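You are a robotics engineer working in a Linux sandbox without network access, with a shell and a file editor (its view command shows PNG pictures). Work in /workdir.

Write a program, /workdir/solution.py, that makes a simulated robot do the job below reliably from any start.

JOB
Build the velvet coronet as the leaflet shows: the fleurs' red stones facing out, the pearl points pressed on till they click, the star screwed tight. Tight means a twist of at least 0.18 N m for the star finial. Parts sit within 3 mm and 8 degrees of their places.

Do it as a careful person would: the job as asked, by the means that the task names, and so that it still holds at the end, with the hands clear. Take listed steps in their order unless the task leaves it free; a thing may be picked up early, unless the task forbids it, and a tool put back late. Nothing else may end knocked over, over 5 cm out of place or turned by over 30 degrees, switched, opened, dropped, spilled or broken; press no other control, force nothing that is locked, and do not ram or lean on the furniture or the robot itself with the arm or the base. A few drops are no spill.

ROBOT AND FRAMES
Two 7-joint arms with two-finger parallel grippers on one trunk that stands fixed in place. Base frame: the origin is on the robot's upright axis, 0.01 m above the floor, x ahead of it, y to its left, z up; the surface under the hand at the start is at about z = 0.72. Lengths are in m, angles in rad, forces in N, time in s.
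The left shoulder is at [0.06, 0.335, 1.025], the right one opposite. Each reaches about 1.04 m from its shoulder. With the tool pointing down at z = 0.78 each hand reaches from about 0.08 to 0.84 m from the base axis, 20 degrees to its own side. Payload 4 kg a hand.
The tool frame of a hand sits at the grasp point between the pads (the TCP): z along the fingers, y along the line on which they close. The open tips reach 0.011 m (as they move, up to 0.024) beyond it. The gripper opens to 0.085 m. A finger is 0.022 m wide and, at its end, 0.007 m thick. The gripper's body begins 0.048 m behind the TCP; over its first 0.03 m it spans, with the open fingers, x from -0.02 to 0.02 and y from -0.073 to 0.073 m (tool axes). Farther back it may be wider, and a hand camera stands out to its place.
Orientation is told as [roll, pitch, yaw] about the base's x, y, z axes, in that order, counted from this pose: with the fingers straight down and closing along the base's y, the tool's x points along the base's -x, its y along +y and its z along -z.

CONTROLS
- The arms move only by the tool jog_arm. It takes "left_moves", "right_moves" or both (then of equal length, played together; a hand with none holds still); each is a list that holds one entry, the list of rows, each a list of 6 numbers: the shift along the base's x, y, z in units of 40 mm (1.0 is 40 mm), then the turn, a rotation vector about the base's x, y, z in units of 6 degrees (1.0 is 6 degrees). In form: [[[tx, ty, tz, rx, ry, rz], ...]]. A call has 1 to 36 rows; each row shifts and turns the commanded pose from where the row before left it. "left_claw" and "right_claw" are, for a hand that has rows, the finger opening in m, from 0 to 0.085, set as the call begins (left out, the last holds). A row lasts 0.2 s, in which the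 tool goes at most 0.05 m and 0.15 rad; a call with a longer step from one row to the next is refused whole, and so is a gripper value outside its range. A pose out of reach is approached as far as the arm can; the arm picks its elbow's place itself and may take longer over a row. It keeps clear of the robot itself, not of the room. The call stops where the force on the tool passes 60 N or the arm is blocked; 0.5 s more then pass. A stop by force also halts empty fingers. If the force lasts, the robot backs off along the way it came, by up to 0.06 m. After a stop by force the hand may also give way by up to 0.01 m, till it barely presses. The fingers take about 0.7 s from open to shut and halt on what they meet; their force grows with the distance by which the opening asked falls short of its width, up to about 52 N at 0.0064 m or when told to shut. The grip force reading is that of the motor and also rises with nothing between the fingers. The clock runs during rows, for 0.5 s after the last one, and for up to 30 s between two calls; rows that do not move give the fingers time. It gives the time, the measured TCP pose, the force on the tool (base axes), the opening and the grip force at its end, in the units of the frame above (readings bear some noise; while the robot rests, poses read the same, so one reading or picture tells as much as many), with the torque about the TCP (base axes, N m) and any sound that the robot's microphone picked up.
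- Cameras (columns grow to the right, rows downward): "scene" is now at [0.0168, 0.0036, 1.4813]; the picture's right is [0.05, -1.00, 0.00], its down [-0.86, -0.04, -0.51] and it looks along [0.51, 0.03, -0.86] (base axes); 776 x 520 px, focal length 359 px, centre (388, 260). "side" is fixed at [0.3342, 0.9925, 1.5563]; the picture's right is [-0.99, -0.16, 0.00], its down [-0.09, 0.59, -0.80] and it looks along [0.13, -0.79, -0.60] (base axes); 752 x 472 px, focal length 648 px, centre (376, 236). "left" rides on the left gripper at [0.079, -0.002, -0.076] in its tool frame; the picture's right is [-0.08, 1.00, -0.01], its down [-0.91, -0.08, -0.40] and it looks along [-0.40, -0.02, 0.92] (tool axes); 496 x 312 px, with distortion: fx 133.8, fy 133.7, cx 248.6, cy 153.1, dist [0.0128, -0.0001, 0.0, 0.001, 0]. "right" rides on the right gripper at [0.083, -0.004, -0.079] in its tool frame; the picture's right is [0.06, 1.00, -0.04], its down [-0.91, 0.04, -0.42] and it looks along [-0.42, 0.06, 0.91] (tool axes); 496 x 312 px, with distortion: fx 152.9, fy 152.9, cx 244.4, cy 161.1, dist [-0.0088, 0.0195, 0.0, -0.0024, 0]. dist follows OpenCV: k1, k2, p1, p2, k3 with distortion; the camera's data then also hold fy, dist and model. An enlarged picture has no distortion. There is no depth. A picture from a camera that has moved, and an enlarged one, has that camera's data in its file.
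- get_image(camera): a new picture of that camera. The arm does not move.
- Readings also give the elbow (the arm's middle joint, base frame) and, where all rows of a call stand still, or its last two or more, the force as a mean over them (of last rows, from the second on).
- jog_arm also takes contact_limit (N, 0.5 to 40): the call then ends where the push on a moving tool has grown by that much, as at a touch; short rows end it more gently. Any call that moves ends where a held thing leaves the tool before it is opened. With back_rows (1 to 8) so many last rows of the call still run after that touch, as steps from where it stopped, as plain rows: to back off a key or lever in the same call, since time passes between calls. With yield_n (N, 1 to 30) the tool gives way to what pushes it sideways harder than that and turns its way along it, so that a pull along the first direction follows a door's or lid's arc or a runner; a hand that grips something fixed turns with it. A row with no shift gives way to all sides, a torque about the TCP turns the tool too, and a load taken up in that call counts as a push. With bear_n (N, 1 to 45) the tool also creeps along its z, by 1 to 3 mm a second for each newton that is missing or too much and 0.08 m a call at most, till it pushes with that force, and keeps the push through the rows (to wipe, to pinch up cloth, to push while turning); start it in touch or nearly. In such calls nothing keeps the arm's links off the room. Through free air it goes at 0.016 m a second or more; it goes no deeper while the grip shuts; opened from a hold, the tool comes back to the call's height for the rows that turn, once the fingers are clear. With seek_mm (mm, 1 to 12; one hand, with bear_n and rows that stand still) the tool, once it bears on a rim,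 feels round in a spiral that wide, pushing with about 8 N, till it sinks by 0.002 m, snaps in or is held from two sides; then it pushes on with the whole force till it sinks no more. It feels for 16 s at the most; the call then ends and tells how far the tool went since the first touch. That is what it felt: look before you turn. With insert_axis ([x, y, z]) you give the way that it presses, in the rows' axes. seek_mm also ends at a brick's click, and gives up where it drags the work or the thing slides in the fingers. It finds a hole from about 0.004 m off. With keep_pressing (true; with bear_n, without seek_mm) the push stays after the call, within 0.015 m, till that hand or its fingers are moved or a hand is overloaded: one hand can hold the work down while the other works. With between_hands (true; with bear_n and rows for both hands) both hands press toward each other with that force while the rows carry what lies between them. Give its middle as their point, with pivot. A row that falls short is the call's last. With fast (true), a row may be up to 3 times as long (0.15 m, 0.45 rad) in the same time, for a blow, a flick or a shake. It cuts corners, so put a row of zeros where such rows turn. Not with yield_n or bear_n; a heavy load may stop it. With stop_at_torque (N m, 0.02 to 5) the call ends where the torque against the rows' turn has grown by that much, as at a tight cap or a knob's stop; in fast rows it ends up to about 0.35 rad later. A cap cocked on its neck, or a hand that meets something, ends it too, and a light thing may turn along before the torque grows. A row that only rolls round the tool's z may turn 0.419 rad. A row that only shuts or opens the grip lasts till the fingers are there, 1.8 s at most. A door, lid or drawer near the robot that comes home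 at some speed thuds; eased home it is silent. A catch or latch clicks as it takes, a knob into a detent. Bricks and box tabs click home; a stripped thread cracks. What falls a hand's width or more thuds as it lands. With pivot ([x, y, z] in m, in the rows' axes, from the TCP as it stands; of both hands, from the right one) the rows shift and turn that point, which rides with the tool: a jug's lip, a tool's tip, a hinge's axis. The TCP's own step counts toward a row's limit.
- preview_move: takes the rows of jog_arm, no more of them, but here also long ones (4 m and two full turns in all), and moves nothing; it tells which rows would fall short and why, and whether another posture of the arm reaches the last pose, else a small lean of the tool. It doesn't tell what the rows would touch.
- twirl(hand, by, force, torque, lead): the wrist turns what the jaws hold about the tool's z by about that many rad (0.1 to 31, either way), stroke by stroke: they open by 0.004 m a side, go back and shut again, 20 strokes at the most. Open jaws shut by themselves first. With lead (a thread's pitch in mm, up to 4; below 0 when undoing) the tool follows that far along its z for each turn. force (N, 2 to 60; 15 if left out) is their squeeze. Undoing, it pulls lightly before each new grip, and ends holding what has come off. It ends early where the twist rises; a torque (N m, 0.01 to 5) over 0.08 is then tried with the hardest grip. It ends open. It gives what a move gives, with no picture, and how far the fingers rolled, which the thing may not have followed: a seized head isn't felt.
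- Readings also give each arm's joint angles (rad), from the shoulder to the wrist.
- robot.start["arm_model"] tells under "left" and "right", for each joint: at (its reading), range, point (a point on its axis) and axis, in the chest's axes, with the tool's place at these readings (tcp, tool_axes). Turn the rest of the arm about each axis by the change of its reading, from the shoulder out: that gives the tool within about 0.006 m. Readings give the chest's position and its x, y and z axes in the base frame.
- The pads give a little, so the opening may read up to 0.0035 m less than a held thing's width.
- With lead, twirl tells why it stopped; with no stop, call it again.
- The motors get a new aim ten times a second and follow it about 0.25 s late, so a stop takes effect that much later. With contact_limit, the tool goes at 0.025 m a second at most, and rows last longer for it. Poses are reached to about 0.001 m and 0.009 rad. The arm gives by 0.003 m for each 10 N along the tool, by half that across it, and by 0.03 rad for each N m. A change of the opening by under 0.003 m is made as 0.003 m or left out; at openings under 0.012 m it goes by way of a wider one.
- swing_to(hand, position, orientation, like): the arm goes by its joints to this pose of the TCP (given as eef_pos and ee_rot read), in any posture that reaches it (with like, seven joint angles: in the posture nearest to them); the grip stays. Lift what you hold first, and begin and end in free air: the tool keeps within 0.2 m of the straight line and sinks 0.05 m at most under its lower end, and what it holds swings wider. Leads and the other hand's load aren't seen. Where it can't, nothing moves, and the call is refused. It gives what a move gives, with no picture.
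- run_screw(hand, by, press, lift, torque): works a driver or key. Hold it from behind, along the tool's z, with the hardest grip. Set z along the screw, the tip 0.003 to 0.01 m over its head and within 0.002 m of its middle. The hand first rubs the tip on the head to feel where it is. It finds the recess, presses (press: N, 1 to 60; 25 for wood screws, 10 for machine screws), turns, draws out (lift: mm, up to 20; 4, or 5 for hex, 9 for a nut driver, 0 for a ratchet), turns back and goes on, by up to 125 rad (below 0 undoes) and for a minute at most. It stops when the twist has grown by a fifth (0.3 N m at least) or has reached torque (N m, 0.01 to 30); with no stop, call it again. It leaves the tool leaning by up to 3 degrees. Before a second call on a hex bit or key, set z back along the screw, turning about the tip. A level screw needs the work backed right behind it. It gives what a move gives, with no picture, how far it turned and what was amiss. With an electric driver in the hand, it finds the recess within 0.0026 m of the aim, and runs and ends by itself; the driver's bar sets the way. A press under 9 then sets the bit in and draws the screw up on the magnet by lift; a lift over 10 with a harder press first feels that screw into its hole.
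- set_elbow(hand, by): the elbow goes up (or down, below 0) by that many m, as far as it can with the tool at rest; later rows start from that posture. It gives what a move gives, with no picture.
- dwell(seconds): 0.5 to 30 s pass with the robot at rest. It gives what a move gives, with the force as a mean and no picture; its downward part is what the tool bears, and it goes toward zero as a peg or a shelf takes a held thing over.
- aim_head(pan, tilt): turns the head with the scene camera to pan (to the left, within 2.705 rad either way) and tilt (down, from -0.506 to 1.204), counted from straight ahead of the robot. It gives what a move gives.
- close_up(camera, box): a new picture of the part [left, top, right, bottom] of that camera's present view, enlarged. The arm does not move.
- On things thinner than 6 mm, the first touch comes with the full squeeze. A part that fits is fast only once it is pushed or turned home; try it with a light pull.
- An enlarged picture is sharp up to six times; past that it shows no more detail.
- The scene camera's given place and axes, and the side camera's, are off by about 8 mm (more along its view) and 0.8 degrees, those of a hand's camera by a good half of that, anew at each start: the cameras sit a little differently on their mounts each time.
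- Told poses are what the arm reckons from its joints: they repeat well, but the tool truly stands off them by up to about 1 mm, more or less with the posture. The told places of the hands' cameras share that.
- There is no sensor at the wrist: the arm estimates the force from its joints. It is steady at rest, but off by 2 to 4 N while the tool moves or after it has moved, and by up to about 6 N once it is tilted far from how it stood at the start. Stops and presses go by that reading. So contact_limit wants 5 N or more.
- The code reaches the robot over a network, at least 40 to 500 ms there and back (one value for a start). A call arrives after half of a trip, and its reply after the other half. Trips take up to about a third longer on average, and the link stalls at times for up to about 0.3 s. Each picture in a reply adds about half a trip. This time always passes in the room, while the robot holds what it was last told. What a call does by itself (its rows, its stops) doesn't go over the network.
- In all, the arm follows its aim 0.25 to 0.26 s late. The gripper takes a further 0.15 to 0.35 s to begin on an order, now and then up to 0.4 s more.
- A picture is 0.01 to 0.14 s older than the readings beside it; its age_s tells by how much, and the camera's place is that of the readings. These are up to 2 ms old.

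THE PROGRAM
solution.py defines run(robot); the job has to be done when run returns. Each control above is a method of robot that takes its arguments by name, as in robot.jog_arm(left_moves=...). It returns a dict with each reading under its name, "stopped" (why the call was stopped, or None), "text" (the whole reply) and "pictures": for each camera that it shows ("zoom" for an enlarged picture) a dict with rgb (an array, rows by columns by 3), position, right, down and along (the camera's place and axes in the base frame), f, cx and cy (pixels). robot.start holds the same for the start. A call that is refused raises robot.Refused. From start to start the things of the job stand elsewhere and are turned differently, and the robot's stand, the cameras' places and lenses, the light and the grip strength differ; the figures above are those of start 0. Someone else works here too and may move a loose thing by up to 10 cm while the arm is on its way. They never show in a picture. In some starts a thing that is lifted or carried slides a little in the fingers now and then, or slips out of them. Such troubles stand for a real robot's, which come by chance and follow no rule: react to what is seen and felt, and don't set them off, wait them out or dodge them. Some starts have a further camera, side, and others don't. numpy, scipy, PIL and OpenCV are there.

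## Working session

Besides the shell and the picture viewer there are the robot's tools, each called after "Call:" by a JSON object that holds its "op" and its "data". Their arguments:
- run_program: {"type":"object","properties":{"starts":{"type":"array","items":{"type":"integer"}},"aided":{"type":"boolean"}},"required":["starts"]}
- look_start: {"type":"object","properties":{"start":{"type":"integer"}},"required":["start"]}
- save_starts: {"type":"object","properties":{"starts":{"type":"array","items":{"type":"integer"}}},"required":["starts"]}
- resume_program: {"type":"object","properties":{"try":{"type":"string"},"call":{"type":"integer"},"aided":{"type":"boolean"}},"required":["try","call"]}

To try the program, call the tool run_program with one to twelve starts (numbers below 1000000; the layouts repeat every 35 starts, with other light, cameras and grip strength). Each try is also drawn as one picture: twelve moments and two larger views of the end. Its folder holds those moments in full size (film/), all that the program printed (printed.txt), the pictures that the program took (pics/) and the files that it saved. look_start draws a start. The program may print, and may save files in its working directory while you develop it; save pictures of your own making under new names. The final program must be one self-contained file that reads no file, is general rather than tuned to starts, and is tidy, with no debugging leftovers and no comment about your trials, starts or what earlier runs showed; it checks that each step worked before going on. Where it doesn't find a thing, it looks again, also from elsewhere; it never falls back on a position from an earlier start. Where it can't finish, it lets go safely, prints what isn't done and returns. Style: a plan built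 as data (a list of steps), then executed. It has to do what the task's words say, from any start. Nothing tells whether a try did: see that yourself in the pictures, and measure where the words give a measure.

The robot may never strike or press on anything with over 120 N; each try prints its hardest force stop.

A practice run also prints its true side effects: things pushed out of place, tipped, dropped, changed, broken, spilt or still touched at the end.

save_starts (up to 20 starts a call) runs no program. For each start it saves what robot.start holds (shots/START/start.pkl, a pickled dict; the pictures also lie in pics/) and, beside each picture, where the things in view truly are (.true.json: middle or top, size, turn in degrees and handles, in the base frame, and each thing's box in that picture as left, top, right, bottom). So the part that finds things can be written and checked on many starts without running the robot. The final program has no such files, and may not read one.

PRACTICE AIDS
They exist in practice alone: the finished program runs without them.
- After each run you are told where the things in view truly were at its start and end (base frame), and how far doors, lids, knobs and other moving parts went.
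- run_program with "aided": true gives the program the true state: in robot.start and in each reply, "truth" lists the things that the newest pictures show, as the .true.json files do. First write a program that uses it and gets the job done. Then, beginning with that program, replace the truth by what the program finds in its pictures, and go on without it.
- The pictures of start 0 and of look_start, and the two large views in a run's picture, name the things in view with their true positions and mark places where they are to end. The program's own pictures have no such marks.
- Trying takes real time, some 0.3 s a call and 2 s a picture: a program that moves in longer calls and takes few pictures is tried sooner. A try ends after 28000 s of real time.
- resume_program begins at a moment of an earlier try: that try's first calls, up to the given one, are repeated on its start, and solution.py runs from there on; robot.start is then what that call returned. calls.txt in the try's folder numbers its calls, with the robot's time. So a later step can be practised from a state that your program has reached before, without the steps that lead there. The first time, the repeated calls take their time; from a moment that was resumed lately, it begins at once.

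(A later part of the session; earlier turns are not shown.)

Call:
{"op": "run_program", "data": {"starts": [27,62,30,65,56,57], "aided": true}}

```text
start 27: the program ran to its end; ended at 1467 s after 715 calls; force stops 0; side effects: none; picture: runs/039_start27/film.png
truly, at the start (base frame, m): coronet band middle [0.628, 0.05, 0.808], turned -104.0 degrees; velvet dome middle [0.609, 0.276, 0.77], turned -104.0 degrees; silver arch middle [0.716, 0.25, 0.775], turned -104.0 degrees; gold arch middle [0.777, 0.236, 0.778], turned -104.0 degrees; gold fleur middle [0.488, -0.08, 0.763], turned 76.0 degrees; gold fleur middle [0.56, -0.085, 0.764], turned 76.0 degrees; gold fleur middle [0.627, -0.101, 0.764], turned 76.0 degrees; gold fleur middle [0.694, -0.117, 0.764], turned 76.0 degrees; gold collar middle [0.486, -0.194, 0.738], turned -104.0 degrees; blue orb middle [0.586, -0.253, 0.747], turned 151.0 degrees; pearl point middle [0.427, -0.2, 0.74], turned -110.0 degrees; pearl point middle [0.445, -0.123, 0.74], turned 74.0 degrees; pearl point middle [0.614, -0.159, 0.75], turned -104.0 degrees; pearl point middle [0.702, -0.308, 0.731], turned -88.0 degrees; star finial middle [0.637, -0.285, 0.735], turned 155.0 degrees; coronet board middle [0.628, 0.05, 0.736], turned -104.0 degrees
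truly, at the end (base frame, m): coronet band middle [0.629, 0.05, 0.808], turned -104.0 degrees; velvet dome middle [0.629, 0.05, 0.79], turned -138.0 degrees; silver arch middle [0.629, 0.05, 0.795], turned 76.0 degrees; gold arch middle [0.63, 0.05, 0.797], turned -15.0 degrees; gold fleur middle [0.611, -0.021, 0.789], turned -104.0 degrees; gold fleur middle [0.697, 0.033, 0.789], turned 165.0 degrees; gold fleur middle [0.558, 0.067, 0.789], turned 166.0 degrees; gold fleur middle [0.646, 0.121, 0.789], turned 76.0 degrees; gold collar middle [0.629, 0.05, 0.843], turned -60.0 degrees; blue orb middle [0.629, 0.05, 0.861], turned -127.0 degrees; pearl point middle [0.592, 0.111, 0.792], turned -74.0 degrees; pearl point middle [0.691, 0.087, 0.792], turned -104.0 degrees; pearl point middle [0.666, -0.012, 0.792], turned -159.0 degrees; pearl point middle [0.568, 0.013, 0.792], turned 56.0 degrees; star finial middle [0.637, -0.286, 0.735], turned 155.0 degrees
Stopped: there is no room to grip the star.
Not done: the star.
real 2452 wait 1761 cpu 568 calls 715 pics 201

start 62: the program ran to its end; ended at 1576 s after 834 calls; force stops 0; side effects: none; picture: runs/039_start62/film.png
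truly, at the start (base frame, m): coronet band middle [0.628, 0.05, 0.808], turned -104.0 degrees; velvet dome middle [0.609, 0.276, 0.77], turned -104.0 degrees; silver arch middle [0.716, 0.25, 0.775], turned -104.0 degrees; gold arch middle [0.777, 0.236, 0.778], turned -104.0 degrees; gold fleur middle [0.488, -0.08, 0.763], turned 76.0 degrees; gold fleur middle [0.56, -0.085, 0.764], turned 76.0 degrees; gold fleur middle [0.627, -0.101, 0.764], turned 76.0 degrees; gold fleur middle [0.694, -0.117, 0.764], turned 76.0 degrees; gold collar middle [0.486, -0.194, 0.738], turned -104.0 degrees; blue orb middle [0.586, -0.253, 0.747], turned 151.0 degrees; pearl point middle [0.427, -0.2, 0.74], turned -110.0 degrees; pearl point middle [0.445, -0.123, 0.74], turned 74.0 degrees; pearl point middle [0.614, -0.159, 0.75], turned -104.0 degrees; pearl point middle [0.702, -0.309, 0.731], turned -88.0 degrees; star finial middle [0.637, -0.285, 0.735], turned 155.0 degrees; coronet board middle [0.628, 0.05, 0.736], turned -104.0 degrees
truly, at the end (base frame, m): coronet band middle [0.629, 0.051, 0.808], turned -104.0 degrees; velvet dome middle [0.63, 0.051, 0.79], turned -132.0 degrees; silver arch middle [0.629, 0.05, 0.794], turned 76.0 degrees; gold arch middle [0.629, 0.051, 0.797], turned -14.0 degrees; gold fleur middle [0.611, -0.02, 0.789], turned -104.0 degrees; gold fleur middle [0.558, 0.068, 0.789], turned 166.0 degrees; gold fleur middle [0.7, 0.033, 0.789], turned -15.0 degrees; gold fleur middle [0.646, 0.122, 0.789], turned 76.0 degrees; gold collar middle [0.629, 0.051, 0.843], turned -3.0 degrees; blue orb middle [0.629, 0.05, 0.861], turned -16.0 degrees; pearl point middle [0.592, 0.112, 0.792], turned 109.0 degrees; pearl point middle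 [0.69, 0.088, 0.792], turned -163.0 degrees; pearl point middle [0.666, -0.011, 0.792], turned 134.0 degrees; pearl point middle [0.567, 0.014, 0.792], turned 77.0 degrees; star finial middle [0.629, 0.051, 0.893], turned -144.0 degrees
The coronet is built.
real 3165 wait 2609 cpu 419 calls 834 pics 206

start 30: the program ran to its end; ended at 1620 s after 820 calls; force stops 0; side effects: none; picture: runs/039_start30/film.png
truly, at the start (base frame, m): coronet band middle [0.487, -0.04, 0.814], turned -92.0 degrees; velvet dome middle [0.42, 0.186, 0.775], turned -92.0 degrees; silver arch middle [0.535, 0.182, 0.78], turned -92.0 degrees; gold arch middle [0.599, 0.18, 0.783], turned -92.0 degrees; gold fleur middle [0.36, -0.168, 0.768], turned 98.0 degrees; gold fleur middle [0.446, -0.192, 0.769], turned 88.0 degrees; gold fleur middle [0.518, -0.194, 0.769], turned 88.0 degrees; gold fleur middle [0.589, -0.197, 0.769], turned 88.0 degrees; gold collar middle [0.393, -0.318, 0.741], turned -92.0 degrees; blue orb middle [0.354, -0.356, 0.75], turned -179.0 degrees; pearl point middle [0.392, -0.242, 0.743], turned 53.0 degrees; pearl point middle [0.474, -0.376, 0.739], turned -95.0 degrees; pearl point middle [0.515, -0.255, 0.754], turned -92.0 degrees; pearl point middle [0.537, -0.394, 0.734], turned 14.0 degrees; star finial middle [0.562, -0.324, 0.756], turned -92.0 degrees; coronet board middle [0.487, -0.04, 0.74], turned -92.0 degrees
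truly, at the end (base frame, m): coronet band middle [0.49, -0.041, 0.814], turned -93.0 degrees; velvet dome middle [0.49, -0.041, 0.795], turned 86.0 degrees; silver arch middle [0.491, -0.041, 0.8], turned 87.0 degrees; gold arch middle [0.49, -0.041, 0.803], turned 177.0 degrees; gold fleur middle [0.414, -0.037, 0.794], turned 179.0 degrees; gold fleur middle [0.487, -0.117, 0.794], turned -93.0 degrees; gold fleur middle [0.493, 0.035, 0.794], turned 87.0 degrees; gold fleur middle [0.566, -0.044, 0.794], turned -3.0 degrees; gold collar middle [0.49, -0.042, 0.85], turned -81.0 degrees; blue orb middle [0.49, -0.041, 0.869], turned 141.0 degrees; pearl point middle [0.44, 0.014, 0.798], turned 161.0 degrees; pearl point middle [0.545, 0.009, 0.798], turned 87.0 degrees; pearl point middle [0.54, -0.096, 0.798], turned -112.0 degrees; pearl point middle [0.435, -0.091, 0.798], turned -47.0 degrees; star finial middle [0.49, -0.041, 0.903], turned 90.0 degrees
The coronet is built.
real 3335 wait 2934 cpu 268 calls 820 pics 172

start 65: the program ran to its end; ended at 1427 s after 835 calls; force stops 0; side effects: none; picture: runs/039_start65/film.png
truly, at the start (base frame, m): coronet band middle [0.487, -0.04, 0.814], turned -92.0 degrees; velvet dome middle [0.42, 0.186, 0.775], turned -92.0 degrees; silver arch middle [0.535, 0.182, 0.78], turned -92.0 degrees; gold arch middle [0.599, 0.18, 0.783], turned -92.0 degrees; gold fleur middle [0.36, -0.168, 0.768], turned 98.0 degrees; gold fleur middle [0.446, -0.192, 0.769], turned 88.0 degrees; gold fleur middle [0.518, -0.194, 0.769], turned 88.0 degrees; gold fleur middle [0.589, -0.197, 0.769], turned 88.0 degrees; gold collar middle [0.393, -0.318, 0.741], turned -92.0 degrees; blue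 orb middle [0.354, -0.356, 0.75], turned -179.0 degrees; pearl point middle [0.392, -0.242, 0.743], turned 53.0 degrees; pearl point middle [0.474, -0.376, 0.739], turned -95.0 degrees; pearl point middle [0.515, -0.255, 0.754], turned -92.0 degrees; pearl point middle [0.538, -0.394, 0.734], turned 14.0 degrees; star finial middle [0.562, -0.324, 0.756], turned -92.0 degrees; coronet board middle [0.487, -0.04, 0.74], turned -92.0 degrees
truly, at the end (base frame, m): coronet band middle [0.488, -0.039, 0.814], turned -92.0 degrees; velvet dome middle [0.489, -0.039, 0.795], turned -131.0 degrees; silver arch middle [0.488, -0.039, 0.8], turned -92.0 degrees; gold arch middle [0.488, -0.039, 0.803], turned -2.0 degrees; gold fleur middle [0.485, -0.114, 0.794], turned -92.0 degrees; gold fleur middle [0.49, 0.037, 0.794], turned 88.0 degrees; gold fleur middle [0.564, -0.041, 0.794], turned -2.0 degrees; gold fleur middle [0.412, -0.036, 0.794], turned 178.0 degrees; gold collar middle [0.488, -0.039, 0.85], turned 44.0 degrees; blue orb middle [0.488, -0.038, 0.869], turned -63.0 degrees; pearl point middle [0.543, 0.012, 0.798], turned -152.0 degrees; pearl point middle [0.437, 0.015, 0.798], turned -18.0 degrees; pearl point middle [0.539, -0.093, 0.798], turned -148.0 degrees; pearl point middle [0.434, -0.09, 0.798], turned 100.0 degrees; star finial middle [0.488, -0.039, 0.903], turned 78.0 degrees
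The coronet is built.
real 2943 wait 2538 cpu 289 calls 835 pics 174

start 56: the program ran to its end; ended at 1450 s after 796 calls; force stops 0; side effects: none; picture: runs/039_start56/film.png
truly, at the start (base frame, m): coronet band middle [0.64, 0.069, 0.815], turned -127.0 degrees; velvet dome middle [0.709, 0.281, 0.778], turned -127.0 degrees; silver arch middle [0.796, 0.217, 0.783], turned -127.0 degrees; gold arch middle [0.845, 0.18, 0.785], turned -127.0 degrees; gold fleur middle [0.487, 0.036, 0.771], turned 55.0 degrees; gold fleur middle [0.526, -0.026, 0.772], turned 53.0 degrees; gold fleur middle [0.581, -0.067, 0.772], turned 53.0 degrees; gold fleur middle [0.635, -0.107, 0.772], turned 53.0 degrees; gold collar middle [0.373, -0.154, 0.738], turned 63.0 degrees; blue orb middle [0.481, -0.143, 0.755], turned -127.0 degrees; pearl point middle [0.421, -0.174, 0.739], turned -81.0 degrees; pearl point middle [0.497, -0.246, 0.739], turned 143.0 degrees; pearl point middle [0.47, -0.219, 0.739], turned -105.0 degrees; pearl point middle [0.6, -0.153, 0.758], turned -127.0 degrees; star finial middle [0.531, -0.295, 0.739], turned -74.0 degrees; coronet board middle [0.64, 0.069, 0.745], turned -127.0 degrees
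truly, at the end (base frame, m): coronet band middle [0.643, 0.068, 0.815], turned -127.0 degrees; velvet dome middle [0.643, 0.068, 0.797], turned -22.0 degrees; silver arch middle [0.644, 0.068, 0.802], turned -127.0 degrees; gold arch middle [0.643, 0.068, 0.804], turned 143.0 degrees; gold fleur middle [0.6, 0.011, 0.796], turned -127.0 degrees; gold fleur middle [0.585, 0.11, 0.796], turned 143.0 degrees; gold fleur middle [0.701, 0.026, 0.796], turned -37.0 degrees; gold fleur middle [0.686, 0.126, 0.796], turned 54.0 degrees; gold collar middle [0.643, 0.068, 0.849], turned 171.0 degrees; blue orb middle [0.643, 0.068, 0.867], turned -3.0 degrees; pearl point middle [0.713, 0.079, 0.799], turned 6.0 degrees; pearl point middle [0.633, 0.138, 0.799], turned 153.0 degrees; pearl point middle [0.573, 0.058, 0.799], turned 40.0 degrees; pearl point middle [0.653, -0.002, 0.799], turned 173.0 degrees; star finial middle [0.643, 0.068, 0.899], turned 102.0 degrees
The coronet is built.
real 3012 wait 2553 cpu 326 calls 796 pics 160

start 57: the program ran to its end; ended at 1403 s after 813 calls; force stops 0; side effects: none; picture: runs/039_start57/film.png
truly, at the start (base frame, m): coronet band middle [0.41, 0.149, 0.812], turned -78.0 degrees; velvet dome middle [0.3, 0.34, 0.775], turned -78.0 degrees; silver arch middle [0.404, 0.361, 0.78], turned -78.0 degrees; gold arch middle [0.463, 0.373, 0.783], turned -78.0 degrees; gold fleur middle [0.338, 0.007, 0.768], turned 94.0 degrees; gold fleur middle [0.405, 0.004, 0.769], turned 102.0 degrees; gold fleur middle [0.471, 0.017, 0.769], turned 102.0 degrees; gold fleur middle [0.536, 0.03, 0.769], turned 102.0 degrees; gold collar middle [0.367, -0.148, 0.744], turned 85.0 degrees; blue orb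 middle [0.55, -0.191, 0.744], turned -113.0 degrees; pearl point middle [0.479, -0.139, 0.746], turned -31.0 degrees; pearl point middle [0.364, -0.044, 0.746], turned 31.0 degrees; pearl point middle [0.482, -0.039, 0.756], turned -78.0 degrees; pearl point middle [0.548, -0.026, 0.756], turned -78.0 degrees; star finial middle [0.485, -0.203, 0.737], turned -18.0 degrees; coronet leaflet middle [0.697, 0.281, 0.864], turned -78.0 degrees
truly, at the end (base frame, m): coronet band middle [0.41, 0.15, 0.812], turned -78.0 degrees; velvet dome middle [0.411, 0.151, 0.794], turned -151.0 degrees; silver arch middle [0.41, 0.151, 0.799], turned 103.0 degrees; gold arch middle [0.41, 0.151, 0.801], turned -168.0 degrees; gold fleur middle [0.341, 0.135, 0.793], turned -168.0 degrees; gold fleur middle [0.479, 0.166, 0.793], turned 12.0 degrees; gold fleur middle [0.395, 0.219, 0.793], turned 103.0 degrees; gold fleur middle [0.426, 0.081, 0.793], turned -77.0 degrees; gold collar middle [0.41, 0.15, 0.846], turned 150.0 degrees; blue orb middle [0.41, 0.15, 0.863], turned -62.0 degrees; pearl point middle [0.373, 0.092, 0.796], turned 58.0 degrees; pearl point middle [0.352, 0.188, 0.796], turned 147.0 degrees; pearl point middle [0.469, 0.113, 0.796], turned -60.0 degrees; pearl point middle [0.448, 0.209, 0.796], turned 64.0 degrees; star finial middle [0.41, 0.15, 0.894], turned -76.0 degrees
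The coronet is built.
real 2880 wait 2453 cpu 295 calls 813 pics 163
```

```bash
cd /workdir; sed -n '/STEP the fleur at 90/,/STEP the fleur at 180/p' runs/039_start27/trace.txt | cut -c1-190; echo ....; sed -n '/STEP the gold/,/STEP the collar/p' runs/039_start27/trace.txt | cut -c1-190; echo ....; sed -n '/STEP the star/,$p' runs/039_start27/trace.txt | grep -v "STEP\|no room" | cut -c1-190 | head; grep -h "thread" runs/039_*/trace.txt; for s in 62 30 65 56 57; do tail -7 runs/039_start$s/trace.txt | grep inplace | cut -c1-60 | tr '\n' ' '; echo; done
```

```text
[122] STEP the fleur at 90 degrees clock 251.20
[130]  inspect fleur (148.0 -35.1 31.3) 0.29 e(-0.5 -3.2 0.1) t1/0
[133]  confirm (-0.2 -0.2 -0.4 -0.2 -0.4 0.9) 0.23 low 0.78 e(-0.7 -3.4 -0.3) t1/0
[133]  close_in right fit tilt29 w4 open18 cost 2.7
[135]  gripped 4.80 (0.2 0.4 -1.0 -0.2 -0.1 -0.0)
[145]  aim (-0.0 -0.1 0.2 -0.0 -1.2 -1.4) band (0.5 0.3 -0.4) e(0.8 -0.4 1.3) t0/0 part e(3.9 -1.0 -0.1) t1/1
[145]  insert right fit tilt28 w4 open18 cost 1.0
[147]   ! jog_arm touch 
[147]  inserted (0.4 -0.3 -0.5 0.1 -0.0 -0.1) F (-0.6 0.0 1.8)
[152]  inplace True 0.32 (0.1 -0.5 0.7 0.5 1.0 -0.2) e(3.5 -1.1 -0.6) t0/0
[152] STEP the fleur at 180 degrees clock 303.90
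....
[483] STEP the gold arch clock 938.70
[491]  inspect gold arch (-215.9 100.1 46.6) 0.59 e(-0.2 -0.1 1.4) t0/0
[494]  confirm (0.2 -0.4 -0.3 -0.4 -0.1 -0.1) 0.63 low -0.27 e(-0.0 -0.6 1.2) t0/0
[494]  close_in left pass tilt52 w4 open18 cost 8.7
[496]  gripped 4.10 (-0.4 -0.3 -0.5 -0.1 0.2 -0.2)
[497]  hand_over (-200.0 -70.0 90.0)
[503]  confirm (0.0 -0.5 0.7 -0.1 -0.5 -0.2) 0.42 low 51.43 e(-0.9 -1.2 0.4) t45/45
[503]  close_in right fit tilt47 w13 open27 cost 0.6
[505]  gripped 13.60 (0.8 -0.3 -0.8 0.0 0.1 -0.0)
[518]  aim (0.4 0.2 -0.7 0.1 -0.3 -0.1) band (0.0 -0.2 -0.4) e(0.4 -0.2 1.2) t0/0 part e(0.0 -0.1 1.9) t0/0
[518]  insert right fit tilt15 w13 open27 cost 0.6
[520]   ! jog_arm touch 
[523]   ! jog_arm touch 
[526]   ! jog_arm touch 
[529]   ! jog_arm touch 
[529]  inserted (-0.1 1.2 0.7 -0.2 0.1 -0.0) F (-2.2 0.0 2.3)
[534]  inplace True 0.50 (0.5 -0.2 -0.2 -0.1 0.1 -0.4) e(-0.6 -0.2 1.6) t0/0
[534] STEP the collar clock 1035.10
....
[602]  inspect star (152.3 102.1 10.8) 0.22 e(55.4 163.4 8.6) t152/82
[605] TROUBLE the star is no longer where it was
[611]  inspect star (152.4 104.7 12.8) 0.19 e(57.8 162.7 10.7) t134/82
[614] TROUBLE the star is no longer where it was
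[620]  inspect star (153.3 108.4 18.3) 0.26 e(61.2 161.0 16.2) t139/82
[623] TROUBLE the star is no longer where it was
[629]  inspect star (153.2 109.2 19.7) 0.24 e(62.0 160.9 17.5) t139/82
[632] TROUBLE the star is no longer where it was
[638]  inspect star (153.4 109.1 20.1) 0.25 e(61.9 160.7 17.9) t139/82
[641]  confirm (-0.8 1.2 -4.3 -3.7 2.8 4.6) 0.25 low -0.42 e(61.2 161.9 13.7) t136/82
[542]  thread True lag (0.4 0.5 2.0 0.2 -0.1 0.0) F (-1.7 0.0 -6.2) band e(1.3 0.4 0.3) t0/0
[549]  thread True lag (0.1 0.0 2.4 -0.0 -0.2 0.0) F (-0.6 -0.3 -4.0) band e(0.8 -0.3 1.3) t0/0
[552]  thread True lag (0.7 -1.4 2.5 -0.0 -0.1 0.0) F (1.8 0.7 -4.7) band e(0.6 -2.0 0.7) t0/0
[659]  thread True lag (0.0 0.0 2.5 -0.1 -0.2 0.0) F (0.4 -3.2 -2.3) band e(0.1 -1.0 1.1) t0/0
[566]  thread True lag (-0.1 1.3 1.9 -0.1 -0.2 0.1) F (0.7 -0.1 -2.3) band e(0.2 1.4 1.1) t0/0
[826]  inplace True 0.57 (0.2 0.1 0.0 -0.6 0.5 -2.1) e(0.1 - [834]  inplace True 0.25 (-0.4 0.2 -0.6 8.5 -0.4 -1.9) e(0.4 [834]  inplace True 0.46 (0.2 -0.3 0.2 0.5 -0.4 -2.1) e(0.9  [834]  inplace True 0.43 (0.4 -0.0 0.2 0.7 -0.4 0.5) e(1.1 - [834]  inplace True 0.39 (0.7 0.2 0.1 0.2 0.2 0.3) e(-0.4 0. 
[796]  inplace True 0.56 (1.8 -0.4 0.4 0.4 0.2 0.6) e(-1.7 0 [804]  inplace True 0.38 (0.8 0.5 0.1 -0.1 -1.3 1.6) e(-0.3  [804]  inplace True 0.46 (0.3 0.4 -0.4 -0.7 -0.7 -0.8) e(1.1 [804]  inplace False 0.17 (-1.1 0.6 -0.8 7.7 -2.5 -5.2) e(1. [806]  inplace False 0.00 (-0.3 -0.2 -0.4 -0.0 -0.9 2.0) e(1 [818]  inplace True 0.37 (-1.0 -0.1 0.5 -0.2 -0.6 0.5) e(1.1 [818]  inplace True 0.38 (0.7 0.3 -0.1 0.1 -0.1 1.7) e(-0.2  
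[813]  inplace False 0.53 (-0.2 -1.7 -2.3 14.1 -2.6 1.2) e(0 [827]  inplace True 0.47 (-0.1 -0.2 -0.8 0.2 0.0 1.0) e(0.5  [835]  inplace True 0.34 (-0.5 0.2 -0.4 -0.5 2.3 2.7) e(1.4  [835]  inplace True 0.33 (0.6 0.1 -0.5 2.7 -0.8 1.0) e(1.1 0 [835]  inplace True 0.31 (-0.3 -0.0 0.1 0.6 4.4 -5.2) e(0.6  [835]  inplace True 0.37 (0.6 0.9 0.1 -0.1 -0.3 -0.5) e(-0.2 
[790]  inplace True 0.55 (1.4 -0.9 -2.9 2.4 0.2 -1.4) e(-1.2 [796]  inplace True 0.34 (-0.0 0.8 -0.3 -1.0 -1.7 -2.2) e(0. [796]  inplace True 0.51 (0.4 0.1 0.3 1.4 -3.1 -0.2) e(1.2 - [796]  inplace True 0.46 (1.0 -0.9 0.4 -0.9 -2.5 -1.8) e(0.1 [796]  inplace True 0.30 (0.3 -0.4 0.1 -0.6 0.1 -0.1) e(-0.3 
[805]  inplace True 0.51 (0.5 -2.2 -0.3 1.2 0.4 1.5) e(0.6 1 [813]  inplace True 0.33 (-0.6 -1.3 -0.6 -4.6 3.4 6.3) e(0.0 [813]  inplace True 0.56 (0.2 0.4 -0.2 0.4 -0.2 -0.9) e(1.1  [813]  inplace True 0.34 (0.3 -0.2 0.4 1.0 -0.4 -2.4) e(-0.3 [813]  inplace True 0.38 (0.4 0.4 0.3 -0.4 0.4 -0.4) e(-0.3  
```

```bash
cd /workdir && grep "survey\|bearings" runs/039_start27/trace.txt runs/032_start27/trace.txt runs/039_start62/trace.txt | cut -c1-250; sed -n '/STEP the star/,$p' runs/039_start27/trace.txt | grep -v "STEP" | cut -c1-110 | tail -22; grep "inspect fleur" runs/039_start27/trace.txt runs/032_start27/trace.txt runs/039_start62/trace.txt | cut -c1-120; cat dev/pic.py; python3 dev/pic.py 039_start27 123-152
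```

```text
runs/039_start27/trace.txt:[53] bearings k 101.26 e(0.7 -0.4 1.4) t0/0 table (374.5 116.3 -0.0)
runs/039_start27/trace.txt:[53] survey fl:149,-121 fl:374,-134 fl:147,78 fl:160,-106 pe:291,-138 pe:211,-138 pe:331,156 pe:206,35 do:-216,-72 si:-216,38 go:-216,101 co:270,-82 or:304,30 st:148,122
runs/039_start27/trace.txt:[67] survey fl:148,35 fl:374,64 fl:147,78 fl:160,-106 pe:291,-138 pe:211,-138 pe:331,156 pe:206,35 do:-216,-72 si:-216,38 go:-216,101 co:270,-82 or:304,30 st:148,122
runs/039_start27/trace.txt:[87] survey fl:148,35 fl:149,104 fl:149,-35 fl:160,-106 pe:291,-138 pe:211,-138 pe:331,156 pe:206,35 do:-216,-72 si:-216,38 go:-216,101 co:270,-82 or:304,30 st:137,88
runs/032_start27/trace.txt:[53] bearings k 101.28 e(0.7 -0.4 1.3) t0/0 table (374.6 116.3 -0.0)
runs/032_start27/trace.txt:[53] survey fl:147,-32 fl:153,-40 fl:150,82 fl:160,-106 pe:291,-138 pe:211,-138 pe:331,156 pe:206,35 do:-216,-72 si:-216,38 go:-216,101 co:270,-82 or:304,30 st:322,85
runs/032_start27/trace.txt:[125] survey fl:372,-141 fl:148,-35 pe:291,-138 pe:211,-138 pe:331,156 pe:206,35 do:-216,-72 si:-216,38 go:-216,101 co:270,-82 or:304,30 st:322,85
runs/032_start27/trace.txt:[145] survey fl:149,35 fl:148,-35 pe:291,-138 pe:211,-138 pe:331,156 pe:206,35 do:-216,-72 si:-216,38 go:-216,101 co:270,-82 or:304,30 st:322,85
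runs/039_start62/trace.txt:[53] bearings k 101.21 e(0.5 -0.9 1.3) t0/0 table (374.2 116.1 -0.0)
runs/039_start62/trace.txt:[53] survey fl:373,-137 fl:149,104 fl:148,34 fl:161,-106 pe:290,-138 pe:331,156 pe:211,-138 pe:206,34 do:-215,-72 si:-216,38 go:-216,101 co:270,-82 or:304,30 st:324,85
runs/039_start62/trace.txt:[127] survey fl:156,87 fl:149,104 pe:290,-138 pe:331,156 pe:211,-138 pe:206,34 do:-215,-72 si:-216,38 go:-216,101 co:270,-82 or:304,30 st:324,85
runs/039_start62/trace.txt:[147] survey fl:152,91 fl:148,104 pe:290,-138 pe:331,156 pe:211,-138 pe:206,34 do:-215,-72 si:-216,38 go:-216,101 co:270,-82 or:304,30 st:324,85
runs/039_start62/trace.txt:[155] survey fl:149,-35 fl:148,104 pe:290,-138 pe:331,156 pe:211,-138 pe:206,34 do:-215,-72 si:-216,38 go:-216,101 co:270,-82 or:304,30 st:324,85
runs/039_start62/trace.txt:[586] survey or:243,31 st:324,85
[641]  close_in right shift tilt10 w15 open29 cost 10.6
[645] TROUBLE the fingers have not got hold of the part
[651]  inspect star (153.2 110.1 16.7) 0.16 e(62.9 160.7 14.5) t129/82
[654]  confirm (-1.2 1.6 -4.2 -1.5 -10.0 14.1) 0.23 low -3.12 e(61.7 162.3 10.2) t139/82
[654]  close_in right shift tilt16 w15 open29 cost 10.9
[658] TROUBLE the fingers have not got hold of the part
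[666]  inspect star (150.9 108.9 8.6) 0.14 e(62.3 163.2 6.4) t85/82
[671] TROUBLE the star is no longer where it was
[677]  inspect star (151.3 102.9 5.3) 0.37 e(56.4 164.2 3.1) t20/82
[677] TROUBLE there is no room to grip the star
[683]  inspect star (152.2 103.0 6.7) 0.25 e(56.3 163.3 4.5) t17/82
[683] TROUBLE there is no room to grip the star
[689]  inspect star (152.4 102.8 6.8) 0.23 e(56.0 163.2 4.7) t18/82
[689] TROUBLE there is no room to grip the star
[695]  inspect star (151.9 102.9 7.3) 0.22 e(56.2 163.7 5.1) t21/82
[695] TROUBLE there is no room to grip the star
[701]  inspect star (151.9 102.7 7.1) 0.26 e(56.0 163.7 4.9) t20/82
[701] TROUBLE there is no room to grip the star
[707]  inspect star (151.9 102.7 6.9) 0.25 e(56.0 163.7 4.7) t21/82
[707] TROUBLE there is no room to grip the star
[713]  inspect star (152.1 103.0 7.1) 0.24 e(56.3 163.5 4.9) t18/82
[713] TROUBLE there is no room to grip the star
runs/039_start27/trace.txt:[59]  inspect fleur  0.00 LOST
runs/039_start27/trace.txt:[73]  inspect fleur  0.00 LOST
runs/039_start27/trace.txt:[95]  inspect fleur (147.9 103.3 30.8) 0.45 e(1.0 0.4 -0.4) t1/0
runs/039_start27/trace.txt:[101]  inspect fleur (160.4 -106.1 30.0) 0.32 e(0.5 0.3 -0.2) t1/0
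runs/039_start27/trace.txt:[130]  inspect fleur (148.0 -35.1 31.3) 0.29 e(-0.5 -3.2 0.1) t1/0
runs/039_start27/trace.txt:[160]  inspect fleur (148.2 103.4 30.7) 0.49 e(1.0 0.1 -0.5) t1/0
runs/039_start27/trace.txt:[189]  inspect fleur (148.5 34.2 30.8) 0.48 e(0.7 -0.0 -0.4) t0/0
runs/032_start27/trace.txt:[59]  inspect fleur (160.7 -105.8 30.3) 0.35 e(0.8 0.0 -0.0) t1/0
runs/032_start27/trace.txt:[88]  inspect fleur (148.4 103.4 30.8) 0.28 e(1.0 -0.1 -0.5) t1/0
runs/032_start27/trace.txt:[117]  inspect fleur  0.00 LOST
runs/032_start27/trace.txt:[117]  inspect fleur (148.4 -34.9 31.5) 0.38 e(0.5 0.4 0.2) t1/0
runs/032_start27/trace.txt:[131]  inspect fleur  0.00 LOST
runs/032_start27/trace.txt:[153]  inspect fleur (148.2 34.1 30.7) 0.30 e(-0.3 -3.6 -0.6) t0/0
runs/032_start27/trace.txt:[159]  inspect fleur (148.2 -34.6 31.2) 0.31 e(-0.1 -3.5 -0.1) t0/0
runs/032_start27/trace.txt:[189]  inspect fleur (89.7 -99.7 30.0) 0.41 e(0.2 0.1 -0.4) t1/0
runs/032_start27/trace.txt:[230]  inspect fleur (148.1 34.0 30.9) 0.46 e(0.6 0.5 -0.4) t0/0
runs/039_start62/trace.txt:[59]  inspect fleur (161.6 -105.5 30.3) 0.39 e(0.3 -0.6 -0.0) t1/0
runs/039_start62/trace.txt:[88]  inspect fleur (148.6 34.3 31.0) 0.59 e(0.2 -0.2 -0.3) t0/0
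runs/039_start62/trace.txt:[119]  inspect fleur  0.00 LOST
runs/039_start62/trace.txt:[133]  inspect fleur  0.00 LOST
runs/039_start62/trace.txt:[133]  inspect fleur (148.2 103.5 30.9) 0.61 e(0.6 -0.4 -0.3) t1/0
runs/039_start62/trace.txt:[155]  inspect fleur  0.00 LOST
runs/039_start62/trace.txt:[155]  inspect fleur (148.1 104.1 31.3) 0.41 e(1.1 -0.4 0.1) t0/0
runs/039_start62/trace.txt:[161]  inspect fleur (148.6 -33.3 30.7) 0.32 e(1.6 -0.2 -0.6) t4/0
runs/039_start62/trace.txt:[167]  inspect fleur (148.5 103.7 30.7) 0.42 e(0.7 -0.7 -0.5) t1/0
runs/039_start62/trace.txt:[196]  inspect fleur (148.7 -34.6 30.7) 0.56 e(0.3 0.0 -0.5) t0/0
import pickle,sys,cv2,numpy as np
# pic.py RUN a b [cols] : pictures of calls a..b
st,log=pickle.load(open(f'/workdir/runs/{sys.argv[1]}/rec.pkl','rb'))
ims=[]
for rng in sys.argv[2:]:
    a,b=(rng.split('-')*2)[:2]
    for i in range(int(a),int(b)+1):
        n,k,r=log[i-1]
        if n=='close_up':
            im=cv2.imdecode(r['pictures']['zoom']['rgb'],1)[...,::-1]; im=cv2.resize(im,(496,312)); cv2.putText(im,'%d %s'%(i,k['camera']),(2,14),0,.5,(0,255,255)); ims.append(im)
c=min(3,len(ims)); ims+=[0*ims[0]]*(-len(ims)%c)
cv2.imwrite('/workdir/view/a.png',np.vstack([np.hstack(ims[i:i+c]) for i in range(0,len(ims),c)]))
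```

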